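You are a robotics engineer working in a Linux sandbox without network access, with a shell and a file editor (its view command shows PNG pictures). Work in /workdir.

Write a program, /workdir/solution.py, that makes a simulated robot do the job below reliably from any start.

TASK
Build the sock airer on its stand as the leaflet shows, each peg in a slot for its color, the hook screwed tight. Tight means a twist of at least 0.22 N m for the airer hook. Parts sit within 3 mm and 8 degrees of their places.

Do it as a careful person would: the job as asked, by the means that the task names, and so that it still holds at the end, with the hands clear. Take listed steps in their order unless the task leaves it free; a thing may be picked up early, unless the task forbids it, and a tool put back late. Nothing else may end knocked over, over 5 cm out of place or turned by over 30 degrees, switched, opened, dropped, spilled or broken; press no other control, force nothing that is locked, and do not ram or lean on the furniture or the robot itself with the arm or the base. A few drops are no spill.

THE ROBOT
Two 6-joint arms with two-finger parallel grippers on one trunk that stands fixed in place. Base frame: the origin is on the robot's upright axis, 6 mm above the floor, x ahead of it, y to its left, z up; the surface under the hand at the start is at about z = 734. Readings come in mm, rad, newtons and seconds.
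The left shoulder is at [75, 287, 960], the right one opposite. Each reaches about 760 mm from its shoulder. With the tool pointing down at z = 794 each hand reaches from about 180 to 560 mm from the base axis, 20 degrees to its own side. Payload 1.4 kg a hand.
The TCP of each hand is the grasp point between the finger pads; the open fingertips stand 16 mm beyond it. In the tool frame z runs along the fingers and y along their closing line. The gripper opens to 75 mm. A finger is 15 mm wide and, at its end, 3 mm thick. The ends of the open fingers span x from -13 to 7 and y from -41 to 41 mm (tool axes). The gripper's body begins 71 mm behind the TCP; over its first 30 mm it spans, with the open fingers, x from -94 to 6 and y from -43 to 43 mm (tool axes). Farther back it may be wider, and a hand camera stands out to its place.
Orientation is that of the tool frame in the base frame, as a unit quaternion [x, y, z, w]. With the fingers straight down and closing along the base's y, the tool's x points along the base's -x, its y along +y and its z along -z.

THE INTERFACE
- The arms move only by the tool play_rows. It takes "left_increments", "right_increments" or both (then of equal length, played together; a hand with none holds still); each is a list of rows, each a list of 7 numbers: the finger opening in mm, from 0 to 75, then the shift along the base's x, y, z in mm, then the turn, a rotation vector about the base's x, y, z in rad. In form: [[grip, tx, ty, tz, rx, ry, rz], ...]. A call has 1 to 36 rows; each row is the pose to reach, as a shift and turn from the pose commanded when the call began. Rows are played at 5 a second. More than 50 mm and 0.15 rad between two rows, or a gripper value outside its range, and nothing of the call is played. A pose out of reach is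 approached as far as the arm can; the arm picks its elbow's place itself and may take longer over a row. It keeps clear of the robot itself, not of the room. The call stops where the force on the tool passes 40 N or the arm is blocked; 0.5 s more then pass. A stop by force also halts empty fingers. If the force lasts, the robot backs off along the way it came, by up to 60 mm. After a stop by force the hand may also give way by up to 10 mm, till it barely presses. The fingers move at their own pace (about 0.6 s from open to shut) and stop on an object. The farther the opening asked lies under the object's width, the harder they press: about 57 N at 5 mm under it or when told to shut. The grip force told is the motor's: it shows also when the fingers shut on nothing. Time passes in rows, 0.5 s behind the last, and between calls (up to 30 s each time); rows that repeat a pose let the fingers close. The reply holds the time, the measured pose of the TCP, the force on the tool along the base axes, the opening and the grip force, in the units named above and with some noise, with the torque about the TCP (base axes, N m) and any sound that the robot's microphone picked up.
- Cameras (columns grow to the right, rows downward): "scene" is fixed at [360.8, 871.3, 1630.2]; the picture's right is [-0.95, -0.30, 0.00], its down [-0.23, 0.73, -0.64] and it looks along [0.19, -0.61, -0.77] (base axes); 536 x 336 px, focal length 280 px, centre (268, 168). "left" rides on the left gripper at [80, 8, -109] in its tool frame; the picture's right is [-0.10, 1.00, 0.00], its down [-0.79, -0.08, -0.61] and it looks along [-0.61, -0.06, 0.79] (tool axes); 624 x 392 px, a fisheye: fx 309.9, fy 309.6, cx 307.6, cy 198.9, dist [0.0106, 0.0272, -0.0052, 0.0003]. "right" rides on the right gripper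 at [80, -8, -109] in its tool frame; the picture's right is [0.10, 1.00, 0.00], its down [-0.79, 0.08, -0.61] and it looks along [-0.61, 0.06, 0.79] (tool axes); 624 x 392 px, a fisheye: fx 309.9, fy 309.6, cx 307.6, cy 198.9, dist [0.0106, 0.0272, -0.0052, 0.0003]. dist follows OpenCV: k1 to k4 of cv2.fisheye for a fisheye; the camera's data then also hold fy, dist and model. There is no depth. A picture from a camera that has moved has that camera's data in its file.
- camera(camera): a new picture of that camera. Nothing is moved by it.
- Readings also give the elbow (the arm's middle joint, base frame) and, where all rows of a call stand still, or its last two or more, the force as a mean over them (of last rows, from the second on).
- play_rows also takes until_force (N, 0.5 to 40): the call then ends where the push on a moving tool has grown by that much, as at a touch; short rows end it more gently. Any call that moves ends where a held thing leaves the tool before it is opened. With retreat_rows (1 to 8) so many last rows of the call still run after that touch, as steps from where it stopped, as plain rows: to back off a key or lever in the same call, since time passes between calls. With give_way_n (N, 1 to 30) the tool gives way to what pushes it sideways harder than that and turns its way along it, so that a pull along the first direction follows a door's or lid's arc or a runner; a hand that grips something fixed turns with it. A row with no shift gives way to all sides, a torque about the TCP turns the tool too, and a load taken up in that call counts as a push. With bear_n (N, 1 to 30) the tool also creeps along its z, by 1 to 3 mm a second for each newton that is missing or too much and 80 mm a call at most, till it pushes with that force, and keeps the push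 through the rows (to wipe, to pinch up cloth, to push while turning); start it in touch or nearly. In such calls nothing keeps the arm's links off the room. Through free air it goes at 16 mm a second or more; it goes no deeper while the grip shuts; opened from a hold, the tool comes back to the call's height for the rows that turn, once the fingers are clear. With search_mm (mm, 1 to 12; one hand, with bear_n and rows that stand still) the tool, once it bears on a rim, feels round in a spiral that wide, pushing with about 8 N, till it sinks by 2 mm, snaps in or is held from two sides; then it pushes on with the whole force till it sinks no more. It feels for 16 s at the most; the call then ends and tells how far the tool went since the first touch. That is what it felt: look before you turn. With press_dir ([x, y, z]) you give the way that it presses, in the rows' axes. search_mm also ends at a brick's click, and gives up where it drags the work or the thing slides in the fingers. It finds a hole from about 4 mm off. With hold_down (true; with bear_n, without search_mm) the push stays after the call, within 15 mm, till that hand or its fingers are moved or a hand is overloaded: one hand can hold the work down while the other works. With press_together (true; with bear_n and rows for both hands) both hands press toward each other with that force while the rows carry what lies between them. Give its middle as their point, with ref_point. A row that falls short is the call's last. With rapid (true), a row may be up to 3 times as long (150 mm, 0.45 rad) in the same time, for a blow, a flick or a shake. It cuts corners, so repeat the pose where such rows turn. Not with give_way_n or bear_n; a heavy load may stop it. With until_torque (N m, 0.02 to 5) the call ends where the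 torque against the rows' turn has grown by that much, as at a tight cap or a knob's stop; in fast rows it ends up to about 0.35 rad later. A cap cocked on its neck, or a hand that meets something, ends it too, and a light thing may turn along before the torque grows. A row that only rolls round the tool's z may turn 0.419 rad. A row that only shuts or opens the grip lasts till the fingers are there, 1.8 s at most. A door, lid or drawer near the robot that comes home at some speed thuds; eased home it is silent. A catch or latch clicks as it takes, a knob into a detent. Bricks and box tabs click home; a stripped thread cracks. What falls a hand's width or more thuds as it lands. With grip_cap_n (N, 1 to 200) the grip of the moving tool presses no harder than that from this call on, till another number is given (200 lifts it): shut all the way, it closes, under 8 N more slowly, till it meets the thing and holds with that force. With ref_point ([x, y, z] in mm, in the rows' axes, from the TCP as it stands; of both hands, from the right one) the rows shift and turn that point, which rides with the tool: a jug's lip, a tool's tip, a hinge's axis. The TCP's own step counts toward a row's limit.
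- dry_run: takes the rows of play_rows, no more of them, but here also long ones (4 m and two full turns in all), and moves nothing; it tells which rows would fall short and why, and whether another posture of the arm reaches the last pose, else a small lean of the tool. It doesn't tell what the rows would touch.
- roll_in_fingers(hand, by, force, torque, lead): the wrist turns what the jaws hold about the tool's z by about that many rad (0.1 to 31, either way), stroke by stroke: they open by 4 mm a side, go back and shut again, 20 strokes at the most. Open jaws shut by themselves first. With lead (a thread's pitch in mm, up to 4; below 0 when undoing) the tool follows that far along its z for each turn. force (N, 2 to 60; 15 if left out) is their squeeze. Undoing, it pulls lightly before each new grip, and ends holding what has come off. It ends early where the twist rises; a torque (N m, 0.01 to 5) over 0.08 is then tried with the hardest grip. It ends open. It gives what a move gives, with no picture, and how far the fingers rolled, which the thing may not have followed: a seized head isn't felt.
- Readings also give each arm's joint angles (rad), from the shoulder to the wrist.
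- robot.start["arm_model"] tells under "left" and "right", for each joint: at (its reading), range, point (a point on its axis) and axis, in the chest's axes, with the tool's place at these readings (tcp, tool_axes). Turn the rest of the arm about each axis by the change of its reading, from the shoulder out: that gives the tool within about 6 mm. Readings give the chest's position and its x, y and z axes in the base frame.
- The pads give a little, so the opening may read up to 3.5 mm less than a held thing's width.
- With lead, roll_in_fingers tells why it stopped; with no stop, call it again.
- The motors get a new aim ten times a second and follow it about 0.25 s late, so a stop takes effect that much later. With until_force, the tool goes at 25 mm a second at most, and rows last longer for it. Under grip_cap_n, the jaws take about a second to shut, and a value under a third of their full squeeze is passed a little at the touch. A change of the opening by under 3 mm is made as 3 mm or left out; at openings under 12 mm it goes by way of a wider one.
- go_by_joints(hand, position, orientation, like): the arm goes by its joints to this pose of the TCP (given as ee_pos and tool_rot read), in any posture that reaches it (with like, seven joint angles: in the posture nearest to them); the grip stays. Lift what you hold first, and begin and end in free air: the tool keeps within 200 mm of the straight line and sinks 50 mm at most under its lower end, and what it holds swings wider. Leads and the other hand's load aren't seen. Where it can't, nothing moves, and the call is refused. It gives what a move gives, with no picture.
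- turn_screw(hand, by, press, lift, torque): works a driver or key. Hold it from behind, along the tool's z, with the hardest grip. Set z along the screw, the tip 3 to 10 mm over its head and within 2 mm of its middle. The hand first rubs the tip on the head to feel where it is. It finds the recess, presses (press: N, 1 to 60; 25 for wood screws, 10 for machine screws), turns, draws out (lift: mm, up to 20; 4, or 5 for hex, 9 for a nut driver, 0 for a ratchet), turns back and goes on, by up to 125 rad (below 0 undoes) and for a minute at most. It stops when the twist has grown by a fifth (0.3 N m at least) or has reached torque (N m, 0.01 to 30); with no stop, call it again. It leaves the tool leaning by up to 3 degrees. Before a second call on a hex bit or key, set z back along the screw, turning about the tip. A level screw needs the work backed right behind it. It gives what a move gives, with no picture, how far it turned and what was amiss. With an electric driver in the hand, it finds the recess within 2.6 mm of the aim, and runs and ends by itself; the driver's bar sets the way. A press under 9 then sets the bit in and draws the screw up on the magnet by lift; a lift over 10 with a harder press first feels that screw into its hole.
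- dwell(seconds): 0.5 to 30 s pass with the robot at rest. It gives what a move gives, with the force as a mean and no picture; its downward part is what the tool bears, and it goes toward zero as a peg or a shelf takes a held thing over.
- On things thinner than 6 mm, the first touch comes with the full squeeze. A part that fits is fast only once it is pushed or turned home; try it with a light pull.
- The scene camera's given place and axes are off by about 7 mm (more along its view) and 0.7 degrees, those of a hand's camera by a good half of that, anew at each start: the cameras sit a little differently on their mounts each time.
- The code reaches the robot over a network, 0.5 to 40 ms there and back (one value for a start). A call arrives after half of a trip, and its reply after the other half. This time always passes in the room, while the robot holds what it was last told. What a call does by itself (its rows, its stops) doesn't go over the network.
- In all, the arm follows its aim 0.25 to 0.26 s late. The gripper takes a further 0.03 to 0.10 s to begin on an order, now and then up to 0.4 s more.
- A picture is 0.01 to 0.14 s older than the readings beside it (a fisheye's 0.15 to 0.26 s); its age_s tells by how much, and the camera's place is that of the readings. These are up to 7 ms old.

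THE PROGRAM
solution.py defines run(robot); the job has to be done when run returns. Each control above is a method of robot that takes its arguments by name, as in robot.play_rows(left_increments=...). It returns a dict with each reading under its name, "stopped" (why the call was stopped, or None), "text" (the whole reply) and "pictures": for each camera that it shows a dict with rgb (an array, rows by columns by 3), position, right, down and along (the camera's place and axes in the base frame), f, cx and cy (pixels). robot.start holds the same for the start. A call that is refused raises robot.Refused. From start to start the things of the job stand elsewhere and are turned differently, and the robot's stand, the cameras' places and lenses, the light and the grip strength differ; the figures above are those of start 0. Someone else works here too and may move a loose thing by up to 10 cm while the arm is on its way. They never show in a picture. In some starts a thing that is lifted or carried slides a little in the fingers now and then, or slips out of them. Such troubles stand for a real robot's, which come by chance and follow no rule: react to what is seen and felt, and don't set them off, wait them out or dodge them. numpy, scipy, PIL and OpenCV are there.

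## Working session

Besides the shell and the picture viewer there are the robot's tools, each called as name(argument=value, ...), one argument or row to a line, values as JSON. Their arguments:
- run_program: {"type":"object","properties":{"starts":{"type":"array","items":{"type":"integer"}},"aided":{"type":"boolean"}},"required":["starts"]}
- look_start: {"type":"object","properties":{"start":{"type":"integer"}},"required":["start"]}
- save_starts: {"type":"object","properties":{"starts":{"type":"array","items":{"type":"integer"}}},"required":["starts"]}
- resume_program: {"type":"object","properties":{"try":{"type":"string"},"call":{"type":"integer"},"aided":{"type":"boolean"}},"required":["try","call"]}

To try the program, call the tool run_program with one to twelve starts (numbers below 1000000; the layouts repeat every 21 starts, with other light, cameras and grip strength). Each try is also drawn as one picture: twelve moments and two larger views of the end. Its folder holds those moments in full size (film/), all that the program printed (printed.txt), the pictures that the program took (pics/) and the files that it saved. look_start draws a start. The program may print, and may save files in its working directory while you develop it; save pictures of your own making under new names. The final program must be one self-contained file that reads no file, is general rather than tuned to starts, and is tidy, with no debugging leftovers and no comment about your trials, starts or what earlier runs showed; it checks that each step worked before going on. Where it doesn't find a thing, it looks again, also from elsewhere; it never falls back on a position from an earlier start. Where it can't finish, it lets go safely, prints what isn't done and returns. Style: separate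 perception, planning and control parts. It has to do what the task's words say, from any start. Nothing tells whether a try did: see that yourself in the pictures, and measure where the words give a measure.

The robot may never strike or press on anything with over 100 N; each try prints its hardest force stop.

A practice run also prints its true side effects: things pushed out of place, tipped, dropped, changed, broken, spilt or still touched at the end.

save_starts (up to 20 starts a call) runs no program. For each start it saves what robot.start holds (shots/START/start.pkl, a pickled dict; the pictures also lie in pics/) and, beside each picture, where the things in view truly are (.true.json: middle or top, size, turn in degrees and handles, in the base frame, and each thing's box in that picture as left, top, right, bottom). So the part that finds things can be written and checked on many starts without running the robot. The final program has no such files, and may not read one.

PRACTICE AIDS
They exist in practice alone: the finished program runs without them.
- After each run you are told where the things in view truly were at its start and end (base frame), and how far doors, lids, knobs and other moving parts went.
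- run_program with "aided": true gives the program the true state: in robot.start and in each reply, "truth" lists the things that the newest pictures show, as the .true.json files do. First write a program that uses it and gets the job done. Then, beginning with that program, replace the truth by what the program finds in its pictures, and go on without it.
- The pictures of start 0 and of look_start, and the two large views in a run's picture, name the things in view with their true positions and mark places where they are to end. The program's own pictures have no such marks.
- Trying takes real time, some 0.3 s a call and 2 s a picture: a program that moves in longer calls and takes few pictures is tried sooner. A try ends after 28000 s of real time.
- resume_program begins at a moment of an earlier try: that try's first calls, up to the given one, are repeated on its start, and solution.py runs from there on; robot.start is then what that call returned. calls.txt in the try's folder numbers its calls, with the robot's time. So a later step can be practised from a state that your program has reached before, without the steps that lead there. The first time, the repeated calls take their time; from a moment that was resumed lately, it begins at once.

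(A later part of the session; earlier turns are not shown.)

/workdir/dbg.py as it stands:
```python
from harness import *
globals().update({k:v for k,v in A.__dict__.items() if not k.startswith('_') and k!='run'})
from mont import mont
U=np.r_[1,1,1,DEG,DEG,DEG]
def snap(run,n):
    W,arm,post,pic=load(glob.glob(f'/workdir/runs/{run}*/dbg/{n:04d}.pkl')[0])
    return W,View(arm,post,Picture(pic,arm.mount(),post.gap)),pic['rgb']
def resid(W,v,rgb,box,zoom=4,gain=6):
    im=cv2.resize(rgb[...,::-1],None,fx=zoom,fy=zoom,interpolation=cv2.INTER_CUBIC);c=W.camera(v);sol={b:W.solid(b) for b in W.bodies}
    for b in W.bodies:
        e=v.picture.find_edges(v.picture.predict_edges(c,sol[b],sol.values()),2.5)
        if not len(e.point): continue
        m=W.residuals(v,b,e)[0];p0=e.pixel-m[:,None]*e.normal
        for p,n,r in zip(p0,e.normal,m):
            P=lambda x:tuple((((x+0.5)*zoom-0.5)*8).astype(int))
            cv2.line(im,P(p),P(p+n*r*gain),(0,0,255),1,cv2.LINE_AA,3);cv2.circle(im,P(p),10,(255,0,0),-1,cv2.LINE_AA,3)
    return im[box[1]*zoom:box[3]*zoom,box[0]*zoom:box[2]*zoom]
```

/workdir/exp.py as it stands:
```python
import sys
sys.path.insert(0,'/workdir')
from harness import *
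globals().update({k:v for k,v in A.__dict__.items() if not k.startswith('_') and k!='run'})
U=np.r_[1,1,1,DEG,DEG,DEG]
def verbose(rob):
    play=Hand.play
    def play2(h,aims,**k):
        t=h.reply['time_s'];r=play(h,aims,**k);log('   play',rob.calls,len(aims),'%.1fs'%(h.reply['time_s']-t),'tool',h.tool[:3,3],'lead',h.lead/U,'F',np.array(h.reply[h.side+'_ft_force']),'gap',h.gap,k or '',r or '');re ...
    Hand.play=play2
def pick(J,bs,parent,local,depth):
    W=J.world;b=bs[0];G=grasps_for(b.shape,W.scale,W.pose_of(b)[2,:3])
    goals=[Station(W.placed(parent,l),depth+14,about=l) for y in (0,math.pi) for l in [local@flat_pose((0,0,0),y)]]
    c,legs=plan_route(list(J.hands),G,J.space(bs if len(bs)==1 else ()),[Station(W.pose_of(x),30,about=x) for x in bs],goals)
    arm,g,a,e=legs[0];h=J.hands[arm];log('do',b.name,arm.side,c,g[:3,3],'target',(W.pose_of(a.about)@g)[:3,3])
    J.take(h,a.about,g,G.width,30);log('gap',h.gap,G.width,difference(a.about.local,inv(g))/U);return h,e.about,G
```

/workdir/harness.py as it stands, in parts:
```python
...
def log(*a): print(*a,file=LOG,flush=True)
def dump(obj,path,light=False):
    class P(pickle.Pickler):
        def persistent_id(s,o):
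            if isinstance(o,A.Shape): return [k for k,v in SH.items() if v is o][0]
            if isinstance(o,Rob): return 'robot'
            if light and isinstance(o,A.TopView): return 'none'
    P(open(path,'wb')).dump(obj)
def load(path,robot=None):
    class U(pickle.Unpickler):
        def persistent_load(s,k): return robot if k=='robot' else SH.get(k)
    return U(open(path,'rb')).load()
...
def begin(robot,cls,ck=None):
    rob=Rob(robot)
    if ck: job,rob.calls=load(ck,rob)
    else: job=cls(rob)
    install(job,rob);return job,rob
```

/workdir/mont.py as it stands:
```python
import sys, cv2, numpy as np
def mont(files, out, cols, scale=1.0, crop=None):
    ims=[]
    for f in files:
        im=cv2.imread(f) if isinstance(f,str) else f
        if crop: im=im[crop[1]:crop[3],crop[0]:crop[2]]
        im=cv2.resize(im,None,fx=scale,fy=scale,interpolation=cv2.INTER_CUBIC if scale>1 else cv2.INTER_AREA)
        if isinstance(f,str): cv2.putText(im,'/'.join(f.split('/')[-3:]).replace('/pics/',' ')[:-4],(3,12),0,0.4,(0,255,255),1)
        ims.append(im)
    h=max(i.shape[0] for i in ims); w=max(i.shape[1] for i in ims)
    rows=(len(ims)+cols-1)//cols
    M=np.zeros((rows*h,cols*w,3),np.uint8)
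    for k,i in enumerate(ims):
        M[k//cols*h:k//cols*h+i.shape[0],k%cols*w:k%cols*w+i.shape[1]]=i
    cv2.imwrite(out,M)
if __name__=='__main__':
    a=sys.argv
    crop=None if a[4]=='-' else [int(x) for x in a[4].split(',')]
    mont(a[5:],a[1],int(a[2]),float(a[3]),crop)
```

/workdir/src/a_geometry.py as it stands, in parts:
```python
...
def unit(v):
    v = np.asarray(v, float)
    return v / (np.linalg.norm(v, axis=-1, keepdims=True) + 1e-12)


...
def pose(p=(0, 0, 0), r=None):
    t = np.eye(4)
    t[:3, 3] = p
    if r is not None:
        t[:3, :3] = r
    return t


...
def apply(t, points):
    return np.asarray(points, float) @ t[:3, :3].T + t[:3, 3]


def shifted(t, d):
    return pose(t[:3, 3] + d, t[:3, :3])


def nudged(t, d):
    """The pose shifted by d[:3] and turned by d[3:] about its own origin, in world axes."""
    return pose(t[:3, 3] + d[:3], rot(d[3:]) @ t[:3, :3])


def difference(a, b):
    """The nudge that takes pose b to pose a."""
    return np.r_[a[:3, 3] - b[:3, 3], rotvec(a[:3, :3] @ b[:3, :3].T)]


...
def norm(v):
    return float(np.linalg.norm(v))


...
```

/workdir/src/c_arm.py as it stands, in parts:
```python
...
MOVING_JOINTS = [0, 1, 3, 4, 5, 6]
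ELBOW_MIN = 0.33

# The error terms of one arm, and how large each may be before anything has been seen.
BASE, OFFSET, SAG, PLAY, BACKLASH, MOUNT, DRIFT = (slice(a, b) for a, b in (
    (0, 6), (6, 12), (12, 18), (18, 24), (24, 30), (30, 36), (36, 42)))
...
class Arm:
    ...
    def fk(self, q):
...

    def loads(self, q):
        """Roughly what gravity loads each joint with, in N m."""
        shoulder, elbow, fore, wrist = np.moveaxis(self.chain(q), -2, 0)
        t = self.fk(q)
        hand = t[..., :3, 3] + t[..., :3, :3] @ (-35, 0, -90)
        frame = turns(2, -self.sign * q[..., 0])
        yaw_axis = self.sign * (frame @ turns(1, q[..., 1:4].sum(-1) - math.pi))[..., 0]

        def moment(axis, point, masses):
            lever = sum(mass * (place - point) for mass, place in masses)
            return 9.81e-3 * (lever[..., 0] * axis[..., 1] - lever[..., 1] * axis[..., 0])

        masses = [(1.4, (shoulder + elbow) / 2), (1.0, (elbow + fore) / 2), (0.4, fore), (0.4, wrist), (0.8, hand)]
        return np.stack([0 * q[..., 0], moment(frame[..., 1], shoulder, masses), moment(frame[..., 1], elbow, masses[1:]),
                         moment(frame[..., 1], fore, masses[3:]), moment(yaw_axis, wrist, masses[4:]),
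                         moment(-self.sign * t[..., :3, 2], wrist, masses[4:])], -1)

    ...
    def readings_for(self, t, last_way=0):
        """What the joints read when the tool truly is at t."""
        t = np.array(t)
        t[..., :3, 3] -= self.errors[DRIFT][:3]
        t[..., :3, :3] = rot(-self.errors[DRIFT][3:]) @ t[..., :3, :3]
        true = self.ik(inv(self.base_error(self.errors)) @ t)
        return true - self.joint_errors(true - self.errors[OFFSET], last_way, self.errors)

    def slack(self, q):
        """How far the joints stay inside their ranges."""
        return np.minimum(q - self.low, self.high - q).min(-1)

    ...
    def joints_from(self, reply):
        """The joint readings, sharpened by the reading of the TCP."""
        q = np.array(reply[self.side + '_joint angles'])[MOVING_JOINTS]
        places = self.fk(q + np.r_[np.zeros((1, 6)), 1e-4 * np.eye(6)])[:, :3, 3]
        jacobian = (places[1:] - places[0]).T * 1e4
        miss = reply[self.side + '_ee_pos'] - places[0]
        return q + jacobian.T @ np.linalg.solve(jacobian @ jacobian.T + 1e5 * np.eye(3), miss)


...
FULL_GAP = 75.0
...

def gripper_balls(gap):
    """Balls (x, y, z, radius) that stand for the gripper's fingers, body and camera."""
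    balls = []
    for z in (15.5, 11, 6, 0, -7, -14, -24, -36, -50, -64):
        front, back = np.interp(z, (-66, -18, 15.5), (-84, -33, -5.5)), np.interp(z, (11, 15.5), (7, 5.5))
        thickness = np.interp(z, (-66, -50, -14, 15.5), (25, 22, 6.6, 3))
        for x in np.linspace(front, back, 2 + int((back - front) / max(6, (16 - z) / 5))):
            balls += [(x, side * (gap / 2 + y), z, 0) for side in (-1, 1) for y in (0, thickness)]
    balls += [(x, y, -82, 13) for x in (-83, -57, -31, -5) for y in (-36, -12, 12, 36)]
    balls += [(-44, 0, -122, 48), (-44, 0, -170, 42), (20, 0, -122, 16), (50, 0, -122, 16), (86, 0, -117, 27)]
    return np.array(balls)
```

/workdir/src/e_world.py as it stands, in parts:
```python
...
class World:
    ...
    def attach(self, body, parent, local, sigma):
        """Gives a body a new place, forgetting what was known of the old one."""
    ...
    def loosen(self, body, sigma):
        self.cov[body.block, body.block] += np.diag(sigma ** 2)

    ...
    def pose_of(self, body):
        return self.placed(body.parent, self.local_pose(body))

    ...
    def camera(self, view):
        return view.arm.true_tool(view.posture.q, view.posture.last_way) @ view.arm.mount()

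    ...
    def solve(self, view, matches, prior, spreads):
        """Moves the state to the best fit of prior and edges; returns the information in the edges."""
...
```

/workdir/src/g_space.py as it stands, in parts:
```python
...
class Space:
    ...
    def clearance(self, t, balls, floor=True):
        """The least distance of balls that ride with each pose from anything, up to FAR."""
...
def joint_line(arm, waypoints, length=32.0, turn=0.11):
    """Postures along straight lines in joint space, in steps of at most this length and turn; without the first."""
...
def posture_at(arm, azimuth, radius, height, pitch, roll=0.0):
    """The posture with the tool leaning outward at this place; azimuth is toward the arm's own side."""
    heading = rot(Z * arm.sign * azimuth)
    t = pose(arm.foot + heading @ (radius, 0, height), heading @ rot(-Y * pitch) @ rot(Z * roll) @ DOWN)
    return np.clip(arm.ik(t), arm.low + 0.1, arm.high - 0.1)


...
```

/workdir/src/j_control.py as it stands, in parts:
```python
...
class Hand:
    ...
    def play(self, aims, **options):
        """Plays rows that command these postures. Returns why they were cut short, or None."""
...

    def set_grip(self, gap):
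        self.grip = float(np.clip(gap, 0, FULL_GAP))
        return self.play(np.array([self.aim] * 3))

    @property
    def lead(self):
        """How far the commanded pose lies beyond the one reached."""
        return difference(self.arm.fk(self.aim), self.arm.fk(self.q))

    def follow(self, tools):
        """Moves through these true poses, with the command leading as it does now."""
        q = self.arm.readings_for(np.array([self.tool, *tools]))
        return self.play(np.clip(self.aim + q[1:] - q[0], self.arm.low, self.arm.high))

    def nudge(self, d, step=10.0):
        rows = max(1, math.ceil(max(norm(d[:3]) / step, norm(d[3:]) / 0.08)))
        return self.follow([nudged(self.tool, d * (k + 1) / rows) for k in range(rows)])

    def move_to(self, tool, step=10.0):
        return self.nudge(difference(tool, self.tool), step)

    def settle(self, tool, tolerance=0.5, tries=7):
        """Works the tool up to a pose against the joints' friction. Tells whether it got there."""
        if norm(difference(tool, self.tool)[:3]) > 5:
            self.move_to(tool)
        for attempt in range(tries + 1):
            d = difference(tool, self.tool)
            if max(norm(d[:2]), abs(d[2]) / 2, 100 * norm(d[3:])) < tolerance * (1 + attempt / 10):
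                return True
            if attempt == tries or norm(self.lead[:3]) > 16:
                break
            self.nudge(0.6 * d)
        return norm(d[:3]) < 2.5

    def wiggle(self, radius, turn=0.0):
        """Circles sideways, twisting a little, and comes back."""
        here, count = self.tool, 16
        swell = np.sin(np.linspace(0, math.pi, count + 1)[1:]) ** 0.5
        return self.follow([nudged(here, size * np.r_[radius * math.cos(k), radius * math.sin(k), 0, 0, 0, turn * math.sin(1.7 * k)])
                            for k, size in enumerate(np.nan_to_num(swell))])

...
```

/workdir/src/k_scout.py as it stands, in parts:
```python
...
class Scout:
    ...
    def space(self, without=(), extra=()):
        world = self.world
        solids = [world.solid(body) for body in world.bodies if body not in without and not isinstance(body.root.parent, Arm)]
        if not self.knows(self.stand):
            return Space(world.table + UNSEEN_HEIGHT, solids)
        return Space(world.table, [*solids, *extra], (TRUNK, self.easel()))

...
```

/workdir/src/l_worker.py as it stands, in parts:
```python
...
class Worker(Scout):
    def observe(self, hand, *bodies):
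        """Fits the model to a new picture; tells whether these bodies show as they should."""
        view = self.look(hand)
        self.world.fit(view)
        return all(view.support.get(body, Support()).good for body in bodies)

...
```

View /workdir/v/m.png

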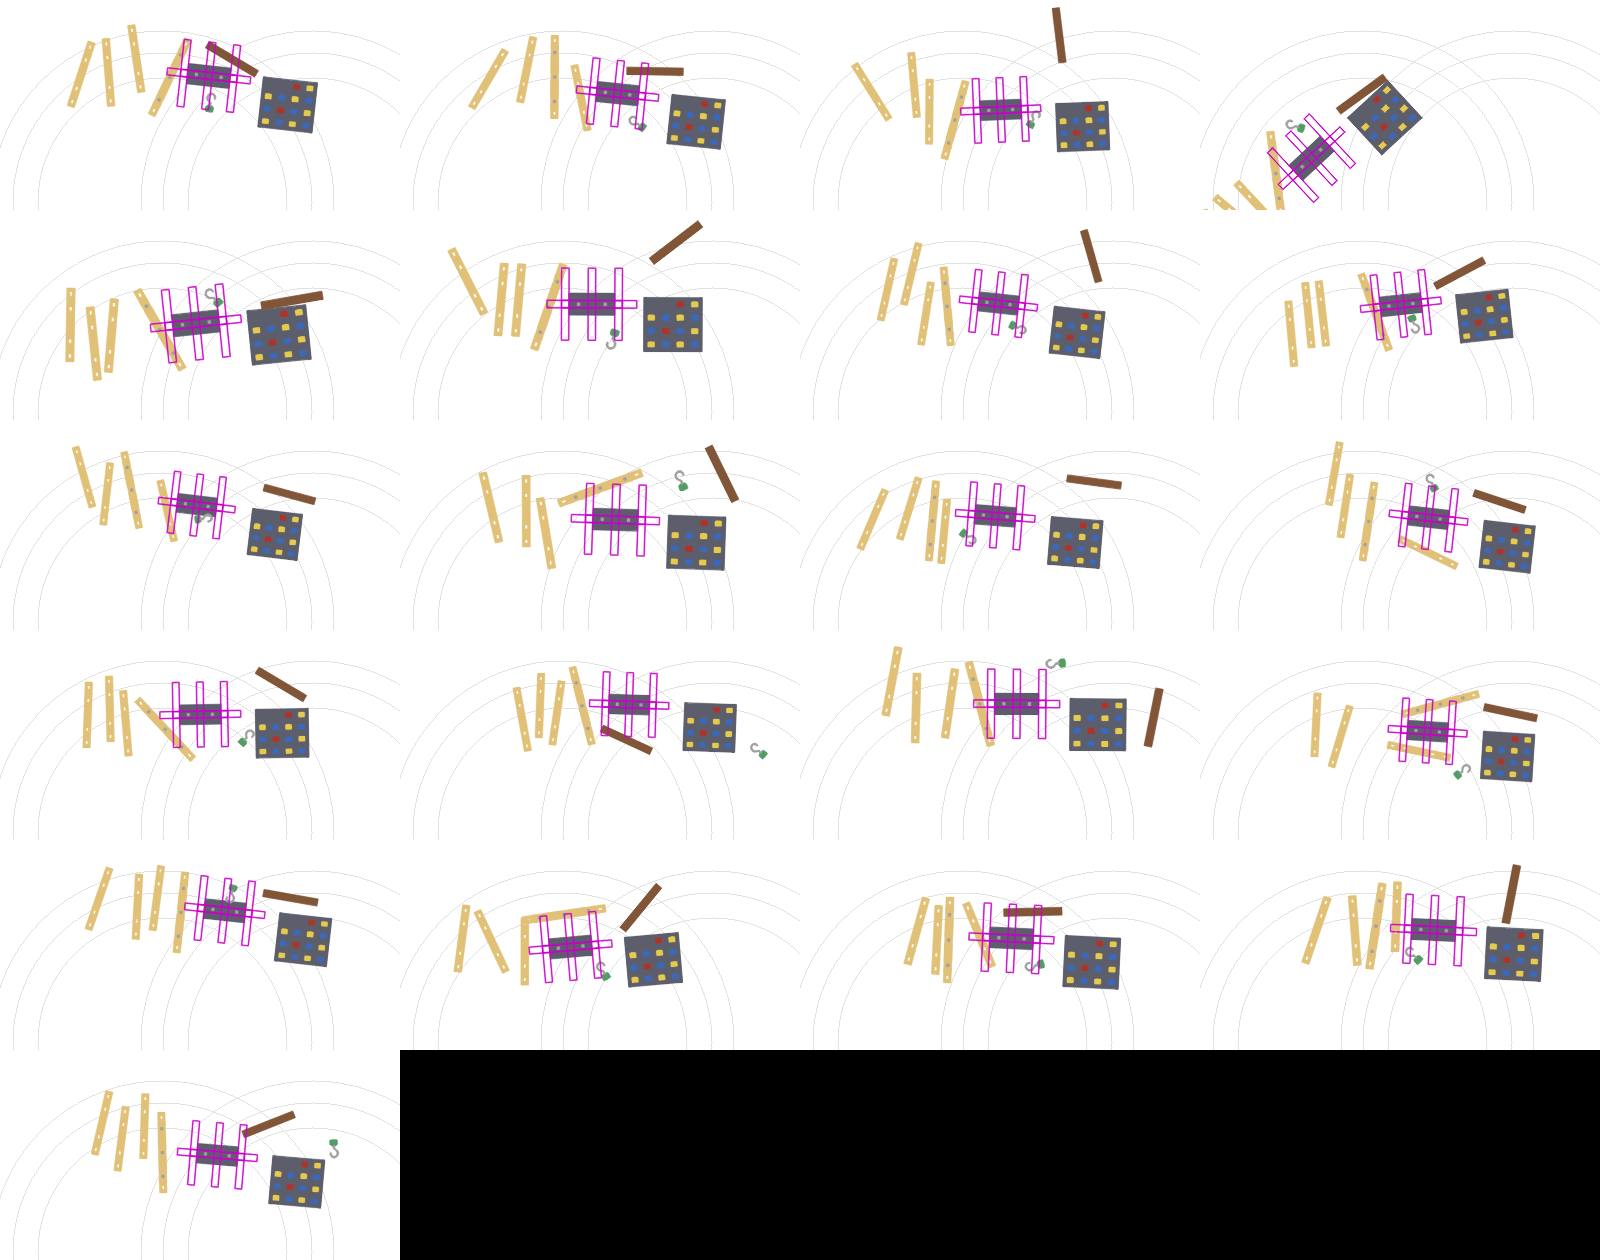

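```bash
cd /workdir && cat > solution.py <<'E'
import sys
sys.path.insert(0,'/workdir')
from exp import *
def run(robot):
    J,rob=begin(robot,Worker,'/workdir/runs/014_start1/ck_survey.pkl');W=J.world
    h=list(J.hands.values())[0];D=[];rng=np.random.default_rng(0)
    def rec(tag):
        r=h.reply;D.append((tag,h.aim.copy(),h.q.copy(),np.array(r.get('left_mean force',r['left_ft_force'])),np.array(r['left_ft_force']),np.array(r['left_ft_torque']),h.tool))
    h.grip=0
    for az,rad,pitch in ((25,400,10),(25,560,35)):
        q=posture_at(h.arm,az*DEG,rad,860,pitch*DEG);J.go(h,q)
        for j in range(6):
            for s in (1,-1):
                a=q.copy();a[j]+=s*(0.04 if j<3 else 0.08);h.play(np.linspace(h.aim,a,3)[[1,2,2,2]]);rec(('free',j,s))
            h.play(np.array([q]*2))
    t=W.pose_of(J.bars[0]);t=W.pose_of(max(J.bars,key=lambda b:W.pose_of(b)[1,3]));p=apply(t,(0,0,0))+np.array([-170,150,0]);log(p)
    tool=pose(p+Z*40,rot(Z*0.9)@rot(-Y*20*DEG)@DOWN);J.go(h,h.arm.readings_for(tool));h.move_to(shifted(tool,-Z*20));rec('near')
    for k in range(8):
        h.aim0=h.aim;a=h.arm.ik(shifted(h.arm.fk(h.aim),-Z*4));h.play(np.array([a]*4));rec('press');log(h.tool[:3,3],h.lead/U,D[-1][3])
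    a0=h.aim.copy()
    for k in range(10):
        h.play(np.array([a0+rng.normal(size=6)*[.006,.006,.006,.02,.02,.03]]*4));rec('press')
    pickle.dump((D,h.arm),open('D.pkl','wb'))
    h.move_to(shifted(h.tool,Z*50));h.aim=h.q
    for f in (8,1):
        t0=h.reply['time_s'];h.play(np.array([h.aim]*3),bear_n=f,press_dir=[0,0,-1]);log('bear',f,h.reply['time_s']-t0,h.tool[:3,3],h.reply['left_ft_force'],h.reply.get('left_mean force'))
        h.play(np.array([h.aim]*4));log('  after',h.tool[:3,3],h.reply.get('left_mean force'))
    h.move_to(shifted(h.tool,Z*50));log(h.tool[:3,3])
E
```

```text
(no output)
```

resume_program(
  try="014_start1",
  call=45,
)

```text
start 1: the program ran to its end; ended at 161 s after 65 calls; force stops 0; side effects: none; picture: runs/017_start1/film.png
truly, at the start (base frame, mm): airer spine middle [566.0, 324.0, 755.0], turned -1.0 degrees; cross bar middle [481.0, 219.0, 737.0], turned 11.0 degrees; cross bar middle [559.0, 590.0, 737.0], turned -30.0 degrees; cross bar middle [596.0, 436.0, 737.0], turned 168.0 degrees; cover strip middle [585.0, -79.0, 736.0], turned 89.0 degrees; red hanging peg middle [451.0, -277.0, 774.0], turned -96.0 degrees; red hanging peg middle [359.0, -213.0, 774.0], turned -96.0 degrees; yellow hanging peg middle [316.0, -155.0, 774.0], turned -96.0 degrees; yellow hanging peg middle [304.0, -260.0, 774.0], turned -96.0 degrees; yellow hanging peg middle [347.0, -319.0, 774.0], turned -96.0 degrees; yellow hanging peg middle [414.0, -166.0, 774.0], turned -96.0 degrees; yellow hanging peg middle [402.0, -271.0, 774.0], turned -96.0 degrees; yellow hanging peg middle [445.0, -330.0, 774.0], turned -96.0 degrees; blue hanging peg middle [310.0, -207.0, 774.0], turned -96.0 degrees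; blue hanging peg middle [298.0, -313.0, 774.0], turned -96.0 degrees; blue hanging peg middle [365.0, -160.0, 774.0], turned -96.0 degrees
truly, at the end (base frame, mm): airer spine middle [566.0, 324.0, 755.0], turned -1.0 degrees; cross bar middle [481.0, 219.0, 737.0], turned 11.0 degrees; cross bar middle [559.0, 590.0, 737.0], turned -30.0 degrees; cross bar middle [596.0, 436.0, 737.0], turned 168.0 degrees; cover strip middle [585.0, -79.0, 736.0], turned 89.0 degrees; red hanging peg middle [451.0, -277.0, 774.0], turned -96.0 degrees; yellow hanging peg middle [304.0, -260.0, 774.0], turned -96.0 degrees; yellow hanging peg middle [347.0, -319.0, 774.0], turned -96.0 degrees; yellow hanging peg middle [402.0, -271.0, 774.0], turned -96.0 degrees; yellow hanging peg middle [445.0, -330.0, 774.0], turned -96.0 degrees; blue hanging peg middle [298.0, -313.0, 774.0], turned -96.0 degrees; blue hanging peg middle [353.0, -266.0, 774.0], turned -96.0 degrees; blue hanging peg middle [396.0, -324.0, 774.0], turned -96.0 degrees; airer hook middle [378.0, -1.0, 742.0], turned 147.0 degrees
```

```bash
cd /workdir && cat runs/017_start1/log.txt | cut -c1-200; cat > t18.py <<'E'
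from dbg import *
np.set_printoptions(precision=2)
D,arm=pickle.load(open('runs/017_start1/D.pkl','rb'))
def jac(arm,q):
    t=arm.fk(q);return np.array([difference(arm.fk(q+1e-5*e),t) for e in np.eye(6)]).T*1e5
L=[];T=[]
for tag,aim,q,Fm,F,M,tool in D:
    J=jac(arm,q);tau=-(J[:3].T@Fm/1000+J[3:].T@M);L.append(aim-q);T.append(tau)
    print(tag,(aim-q)*1000,tau)
L=np.array(L);T=np.array(T)
for j in range(6):
    for name,sel in(('free',slice(0,24)),('press',slice(25,None))):
        p=np.polyfit(L[sel,j],T[sel,j],1);print(j,name,p,np.std(T[sel,j]-np.polyval(p,L[sel,j])),end=' | ')
    print()
E
python3 t18.py
```

```text
[377.2 753.4 732.9]
[375.4 750.3 750.2] [-0.4  0.8 -4.6 -0.1 -0.2  0.1] [-1.3 -2.6  1.3]
[375.4 750.4 749.9] [-0.5  0.6 -8.4 -0.2 -0.2  0.1] [-0.9 -1.7  2.4]
[375.4 750.4 749.8] [ -0.5   0.7 -12.3  -0.1  -0.2   0.1] [-2.8 -3.5  4.1]
[375.3 750.3 749.5] [ -0.5   0.7 -16.   -0.1  -0.2   0.1] [-2.9 -4.1  5.2]
[375.8 751.2 749.6] [ -0.3   0.6 -19.8  -0.   -0.3   0.1] [-3.3 -4.3  7.5]
[375.8 751.3 749.4] [ -0.3   0.5 -23.7   0.1  -0.3   0.1] [-1.8 -2.2  7.6]
[375.9 751.5 749. ] [ -0.6   0.4 -27.3   0.1  -0.3   0.1] [-2.4 -3.2  9.3]
[375.8 751.4 748.9] [ -0.5   0.5 -31.1   0.2  -0.4   0.1] [-2.  -2.5 10.6]
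bear 8 1.1999999999999886 [374.2 750.  758.4] [-1.1, -0.6, 0.4] [0.3, 0.13, 0.74]
  after [374.1 750.2 758.5] [0.17, 0.24, 0.5]
bear 1 1.0999999999999943 [373.8 750.3 752.5] [0.2, -0.9, 1.1] [-1.0, -0.85, 1.1]
  after [374.2 750.1 752. ] [0.63, 0.7, 0.25]
[370.9 749.1 790.8]
('free', 0, 1) [ 6.55  4.85 -2.54 -2.52  3.75  6.85] [ 0.06 -0.09 -0.05  0.03  0.02 -0.02]
('free', 0, -1) [-0.    4.82 -0.96 -2.9   1.56  4.9 ] [-0.12  0.05 -0.05 -0.1   0.04 -0.01]
('free', 1, 1) [  3.93  10.61 -13.04   7.49   1.59   2.89] [ 0.1  -0.25 -0.66 -0.45 -0.04  0.01]
('free', 1, -1) [ 1.34 -8.54  0.77 -4.59 -0.16  1.83] [ 0.03 -0.22  0.18  0.31 -0.01  0.01]
('free', 2, 1) [ 2.42  5.03  5.   -2.13 -0.62  2.95] [ 0.03  0.45  0.58  0.27 -0.03  0.05]
('free', 2, -1) [ 3.27  5.38 -9.12 -0.44  1.86  4.82] [-0.   -0.54 -0.77 -0.41  0.04 -0.03]
('free', 3, 1) [ 1.65  1.55 -0.71  9.52 -0.29  1.86] [-0.07 -0.03 -0.13 -0.1  -0.02 -0.02]
('free', 3, -1) [-0.05 -0.37  6.26 -7.6  -0.41  1.89] [0.01 0.13 0.36 0.26 0.   0.01]
('free', 4, 1) [-1.44 -0.26 -0.95  4.16  4.77 -0.16] [ 0.02 -0.07 -0.1  -0.04  0.03  0.  ]
('free', 4, -1) [-1.19  0.26 -9.32  6.44 -6.36 -2.12] [ 0.11  0.16  0.51  0.39 -0.07  0.04]
('free', 5, 1) [-1.09  0.38 -4.04  0.63  1.6   0.88] [-0.07 -0.2  -0.43 -0.28  0.    0.02]
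('free', 5, -1) [-0.66 -1.47  2.89 -5.52  1.42 -3.06] [-0.03 -0.2  -0.56 -0.42  0.02 -0.04]
('free', 0, 1) [  5.57   0.54  11.17 -12.06   3.41   1.97] [ 0.12  0.08  0.06  0.02 -0.02  0.01]
('free', 0, -1) [ -2.46  -1.92  14.99 -10.56   1.42   1.97] [-0.12 -0.11  0.15  0.19  0.05 -0.04]
('free', 1, 1) [ -0.28  15.52 -10.68   6.56  -0.33  -0.09] [ 0.05  0.35  0.38  0.19  0.01 -0.  ]
('free', 1, -1) [ -1.24 -11.82   6.13  -1.94  -0.35  -0.09] [-0.07  0.27  0.87  0.71  0.01  0.  ]
('free', 2, 1) [ 0.16  3.92 -3.25  6.8  -2.47  1.94] [-0.08  0.12 -0.15 -0.19  0.05  0.  ]
('free', 2, -1) [ -0.13   1.95 -17.26   4.78   1.62  -0.08] [-0.02 -0.44 -0.32 -0.12  0.02 -0.02]
('free', 3, 1) [ 0.3  -0.51 -3.23  5.01  1.49  1.95] [ 0.   -0.37 -0.66 -0.47  0.01  0.01]
('free', 3, -1) [-0.63 -0.13 -4.55 -1.45  1.77  1.88] [ 0.   -0.12 -0.3  -0.22  0.01 -0.01]
('free', 4, 1) [-0.3   0.31 -5.89  1.98  6.67  1.91] [ 0.05 -0.35 -0.66 -0.46 -0.01  0.  ]
('free', 4, -1) [ -1.84   0.13 -13.33  11.64  -6.16   1.86] [ 0.07 -0.03  0.3   0.28 -0.01 -0.04]
('free', 5, 1) [-1.42 -0.15  0.3  -2.59 -0.29  2.9 ] [ 0.03 -0.19 -0.39 -0.28  0.02  0.04]
('free', 5, -1) [-1.43  0.32 -2.73  2.12 -0.29 -7.1 ] [ 0.01  0.09  0.4   0.35  0.02 -0.04]
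near [-2.71 11.82 -5.69 -5.09 -3.88 -1.66] [ 0.52  0.2   0.15  0.07 -0.19  0.03]
press [-2.6   9.43  0.1  -9.78 -3.91  0.35] [-0.28  0.14 -0.46 -0.62  0.06 -0.02]
press [ -2.53  15.76   2.75 -17.79  -3.93   0.35] [-0.13  0.88  0.1  -0.39  0.05 -0.03]
press [ -2.6   22.36   5.26 -27.26  -3.91   0.34] [ 0.14  1.28 -0.16 -0.9  -0.04  0.  ]
press [ -2.67  28.79   7.65 -36.5   -3.88   0.34] [-0.02  1.75 -0.01 -0.98  0.04 -0.02]
press [ -2.35  31.81  17.65 -52.16  -3.99   0.37] [ 0.07  2.92  0.54 -0.99 -0.02  0.02]
press [ -2.2   34.59  28.24 -67.89  -4.03   0.38] [ 0.09  3.44  1.31 -0.39 -0.04  0.01]
press [ -2.48  40.52  31.1  -76.75  -3.94   0.35] [-0.    4.17  1.5  -0.56  0.05  0.01]
press [ -2.51  46.65  34.64 -87.72  -3.94   0.36] [ 0.12  4.9   1.99 -0.42 -0.02 -0.03]
press [ -3.09  48.98  31.45 -80.74 -14.25   7.1 ] [ 0.72  4.95  2.05 -0.36 -0.18  0.04]
press [   2.16   55.71   21.63 -104.99  -14.36   -0.42] [ 0.49  4.2   0.82 -1.39 -0.09 -0.  ]
press [ -9.03  48.01  21.53 -95.95   3.05  -4.1 ] [-0.65  4.11  1.35 -0.76  0.22 -0.09]
press [  2.15  47.82  42.96 -67.8   -3.29   3.91] [ 0.39  5.33  2.51 -0.04 -0.03 -0.01]
press [  5.4   52.15  19.71 -96.69   2.76   1.  ] [-0.03  4.73  1.58 -0.84  0.04 -0.03]
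press [ -2.06  53.3   17.19 -63.44  12.5    1.98] [-0.68  4.15  1.67 -0.38  0.22 -0.05]
press [  0.8   59.08  11.44 -35.87 -10.19   6.79] [ 0.16  4.62  2.16 -0.02 -0.    0.05]
press [  1.55  60.95  13.49 -73.66   4.53   1.08] [ 0.49  4.93  1.71 -0.77 -0.11  0.07]
press [  3.25  67.96   5.89 -84.01 -13.01  -6.96] [ 0.53  4.83  1.47 -0.96 -0.09  0.  ]
press [ -3.99  54.25  25.1  -64.08  -8.4   -5.55] [-0.08  3.75  0.97 -0.94  0.04 -0.03]
0 free [11.75 -0.  ] 0.060764025643959114 | 0 press [62.09  0.15] 0.3053307168391952 | 
1 free [ 4.36 -0.07] 0.23920704782750668 | 1 press [87.58 -0.17] 0.6562735587129207 | 
2 free [18.7  -0.02] 0.4156316247515877 | 2 press [50.92  0.22] 0.5930561069701218 | 
3 free [-6.29 -0.02] 0.3151854852886905 | 3 press [ 3.13 -0.45] 0.34006023008926817 | 
4 free [3.55 0.  ] 0.02625407884444511 | 4 press [9.97 0.05] 0.07394442705932171 | 
5 free [ 1.54 -0.  ] 0.02520320254575947 | 5 press [ 5.18 -0.01] 0.03327742931356492 | 
```

```bash
cd /workdir && python3 - <<'E'
s=open('src/c_arm.py').read()
s=s.replace('''ELBOW_MIN = 0.33
''','''ELBOW_MIN = 0.33
STIFFNESS = np.array([80.0, 80.0, 80.0, 10.0, 10.0, 10.0])  # N m per rad that the command leads by
FRICTION_LEAD = np.array([3.5, 10.0, 8.0, 6.0, 6.0, 3.5]) * 1e-3
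''')
s=s.replace('''    def loads(self, q):''','''    def jacobian(self, q):
        """The tool's shift in m and turn in rad for each rad of each joint."""
        t = self.fk(q + np.r_[np.zeros((1, 6)), 1e-5 * np.eye(6)])
        spin = t[1:, :3, :3] @ t[0, :3, :3].T
        return np.c_[(t[1:, :3, 3] - t[0, :3, 3]) / 1000, spin[:, 2, 1], spin[:, 0, 2], spin[:, 1, 0]].T * 1e5

    def lead_for(self, q, force, twist=0.0):
        """By how much the command has to lead for the tool to exert a force, and a twist about the upright."""
        return self.jacobian(q).T @ np.r_[force, 0, 0, twist] / STIFFNESS

    def loads(self, q):''')
s=s.replace('''        places = self.fk(q + np.r_[np.zeros((1, 6)), 1e-4 * np.eye(6)])[:, :3, 3]
        jacobian = (places[1:] - places[0]).T * 1e4
        miss = reply[self.side + '_ee_pos'] - places[0]
''','''        jacobian = 1000 * self.jacobian(q)[:3]
        miss = reply[self.side + '_ee_pos'] - self.fk(q)[:3, 3]
''')
a=s.index('def gripper_balls');
s=s[:a]+'''def gripper_balls(gap):
    """Balls (x, y, z, radius) that stand for the gripper's fingers, body and camera."""
    balls = []
    for z in (14, 10, 5, 0, -6, -13, -21, -30, -40, -52, -66):
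        front, back = np.interp(z, (-66, -18, 14), (-82, -31, -4.5)), np.interp(z, (-66, 0, 14), (0, 5, 4))
        radius = np.interp(z, (-66, -50, -14, 14), (14, 12, 3.8, 1.5))
        for x in np.linspace(front, back, 2 + int((back - front) / (radius + 3))):
            balls += [(x, side * (gap / 2 + radius), z, radius) for side in (-1, 1)]
    balls += [(x, y, -84, 16) for x in (-82, -63, -44, -25, -6) for y in (-36, -18, 0, 18, 36)]
    balls += [(-44, 0, -122, 48), (-44, 0, -170, 42), (20, 0, -122, 16), (50, 0, -122, 16), (86, 0, -117, 27)]
    return np.array(balls)
'''
open('src/c_arm.py','w').write(s)

s=open('src/j_control.py').read()
a=s.index('    def set_grip')
s=s[:a]+'''    def set_grip(self, gap):
        self.grip = float(np.clip(gap, 0, FULL_GAP))
        return self.play(np.array([self.aim] * 3))

    @property
    def wrench(self):
        """The force and torque that the command's lead amounts to, friction included."""
        return np.linalg.solve(self.arm.jacobian(self.q).T, STIFFNESS * (self.aim - self.q))

    def line_to(self, tool, step):
        d = difference(tool, self.tool)
        rows = max(1, math.ceil(max(norm(d[:3]) / step, norm(d[3:]) / 0.08)))
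        return [nudged(self.tool, d * (k + 1) / rows) for k in range(rows)]

    def glide(self, tools, push=0.0, twist=0.0, **options):
        """Moves through these true poses, pushing down so hard and allowing for the joints' friction."""
        q = self.arm.readings_for(np.array([self.tool, *tools]))
        q += self.q - q[0]
        leads = [self.arm.lead_for(one, -push * Z, twist) for one in q[1:]] + FRICTION_LEAD * np.tanh(np.diff(q, axis=0) / 0.004)
        return self.play_smoothly(q[1:] + leads, **options)

    def play_smoothly(self, aims, **options):
        aims = np.clip(aims, self.arm.low, self.arm.high)
        return self.play(np.r_[joint_line(self.arm, [self.aim, aims[0]], 12, 0.08), aims[1:]], **options)

    def move_to(self, tool, push=0.0, step=10.0):
        return self.glide(self.line_to(tool, step), push)

    def press(self, push):
        """Pushes straight down where the tool is, and no longer to any side."""
        return self.glide([self.tool], push)

    def nudge(self, d, step=10.0):
        """Shifts and turns the command, which goes on leading as it does."""
        q = self.arm.readings_for(np.array([self.tool, *self.line_to(nudged(self.tool, d), step)]))
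        return self.play_smoothly(self.aim + q[1:] - q[0])

    def settle(self, tool, tolerance=0.5, tries=7):
        """Works the tool up to a pose against the joints' friction. Tells whether it got there."""
        for attempt in range(tries + 1):
            d = difference(tool, self.tool)
            if max(norm(d[:2]), abs(d[2]) / 2.5, 100 * norm(d[3:])) < tolerance * (1 + attempt / 10):
                return True
            if attempt == tries or (attempt and norm(self.wrench[:3]) > 7):
                break
            self.nudge(d * (1 if norm(d[:3]) > 5 else 0.6))
        return norm(d[:3]) < 2.5

    def lower(self, tool, guided, push):
        """Goes down toward a pose until it stops, steering as long as it is higher than `guided`. Returns the height left."""
        for _ in range(20):
            d = difference(tool, self.tool)
            if -self.wrench[2] > 3.5 or d[2] > 0:
                self.press(push)
                if difference(tool, self.tool)[2] - d[2] < 1 or d[2] > -1.5:
                    break
                self.press(1.5)
            elif -d[2] > guided - 2:
                self.nudge(np.r_[0.5 * d[:2], -3.5, 0.5 * d[3:]])
            else:
                self.nudge(np.r_[0, 0, max(d[2] - 4, -14), 0, 0, 0], 5)
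        return self.tool[2, 3] - tool[2, 3]

    def feel_for_hole(self):
        self.play(np.array([self.aim] * 3), bear_n=7, search_mm=4, press_dir=[0, 0, -1])
        self.aim = self.q + self.arm.lead_for(self.q, -np.array(self.reply.get(self.side + '_mean force', self.reply[self.side + '_ft_force'])))
'''
open('src/j_control.py','w').write(s)
s=open('exp.py').read()
s=s.replace("'lead',h.lead/U,","'W',h.wrench*[1,1,1,10,10,10],")
open('exp.py','w').write(s)
E
cat > solution.py <<'E'
import sys
sys.path.insert(0,'/workdir')
from exp import *
def run(robot):
    J,rob=begin(robot,Worker,'/workdir/runs/014_start1/ck_survey.pkl');W=J.world;verbose(rob)
    L,R=J.hands.values()
    def drag(h,body,local,pitch,roll,d,push):
        h.grip=0
        def tool():
            p=apply(W.pose_of(body),np.array(local)*W.scale);hd=math.atan2(*(p-h.arm.foot)[1::-1]);r=rot(Z*hd)@rot(-Y*pitch*DEG)@rot(Z*roll*DEG)@DOWN
            return pose(p-r[:,2]*15+Z*2,r)
        log('clear',J.space([body]).clearance(tool(),gripper_balls(0)),h.arm.slack(h.arm.readings_for(tool())))
        J.go(h,h.arm.readings_for(shifted(tool(),Z*30)));W.loosen(body,body.sigma/4);J.observe(h,body)
        h.move_to(shifted(tool(),Z*5));J.observe(h,body);h.settle(shifted(tool(),Z*3),0.8);log('left',h.lower(tool(),0,push));J.observe(h,body)
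        t0=h.tool;h.move_to(shifted(t0,d),push,8);log('moved',h.tool[:3,3]-t0[:3,3]);h.press(0)
        W.attach(body,None,shifted(body.local,(h.tool[:3,3]-t0[:3,3])*(1,1,0)),body.sigma);h.move_to(shifted(h.tool,Z*30));J.observe(h,body)
    P=W.pose_of(J.cover);drag(R,J.cover,(-70*np.sign(P[1,0]),0,10),35,-80,np.array([10,-60,0.]),4)
    drag(R,J.cover,(90*np.sign(P[1,0]),0,10),35,0,np.array([50,30,0.]),4)
    up=W.pose_of(J.hook)[2,:3]
    drag(L,J.hook,Z*8+unit(up*(1,1,0))*14.5,45,0,np.array([-40,50,0.]),3)
    drag(L,J.hook,Z*55-up*2,45,0,np.array([-30,30,0.]),2)
E
```

```text
(no output)
```

resume_program(
  try="014_start1",
  call=45,
  aided=true,
)

```text
start 1: the program ran to its end; ended at 152 s after 68 calls; force stops 0; side effects: none; picture: runs/018_start1/film.png
truly, at the start (base frame, mm): airer spine middle [566.0, 324.0, 755.0], turned -1.0 degrees; cross bar middle [481.0, 219.0, 737.0], turned 11.0 degrees; cross bar middle [559.0, 590.0, 737.0], turned -30.0 degrees; cross bar middle [596.0, 436.0, 737.0], turned 168.0 degrees; cover strip middle [585.0, -79.0, 736.0], turned 89.0 degrees; red hanging peg middle [451.0, -277.0, 774.0], turned -96.0 degrees; red hanging peg middle [359.0, -213.0, 774.0], turned -96.0 degrees; yellow hanging peg middle [316.0, -155.0, 774.0], turned -96.0 degrees; yellow hanging peg middle [304.0, -260.0, 774.0], turned -96.0 degrees; yellow hanging peg middle [347.0, -319.0, 774.0], turned -96.0 degrees; yellow hanging peg middle [414.0, -166.0, 774.0], turned -96.0 degrees; yellow hanging peg middle [402.0, -271.0, 774.0], turned -96.0 degrees; yellow hanging peg middle [445.0, -330.0, 774.0], turned -96.0 degrees; blue hanging peg middle [310.0, -207.0, 774.0], turned -96.0 degrees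; blue hanging peg middle [298.0, -313.0, 774.0], turned -96.0 degrees; blue hanging peg middle [365.0, -160.0, 774.0], turned -96.0 degrees
truly, at the end (base frame, mm): airer spine middle [566.0, 324.0, 755.0], turned -1.0 degrees; cross bar middle [481.0, 219.0, 737.0], turned 11.0 degrees; cross bar middle [559.0, 590.0, 737.0], turned -30.0 degrees; cross bar middle [596.0, 436.0, 737.0], turned 168.0 degrees; cover strip middle [626.0, -107.0, 736.0], turned 81.0 degrees; red hanging peg middle [451.0, -277.0, 774.0], turned -96.0 degrees; red hanging peg middle [359.0, -213.0, 774.0], turned -96.0 degrees; yellow hanging peg middle [316.0, -155.0, 774.0], turned -96.0 degrees; yellow hanging peg middle [304.0, -260.0, 774.0], turned -96.0 degrees; yellow hanging peg middle [347.0, -319.0, 774.0], turned -96.0 degrees; yellow hanging peg middle [414.0, -166.0, 774.0], turned -96.0 degrees; yellow hanging peg middle [402.0, -271.0, 774.0], turned -96.0 degrees; yellow hanging peg middle [445.0, -330.0, 774.0], turned -96.0 degrees; blue hanging peg middle [310.0, -207.0, 774.0], turned -96.0 degrees; blue hanging peg middle [298.0, -313.0, 774.0], turned -96.0 degrees; blue hanging peg middle [365.0, -160.0, 774.0], turned -96.0 degrees
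```

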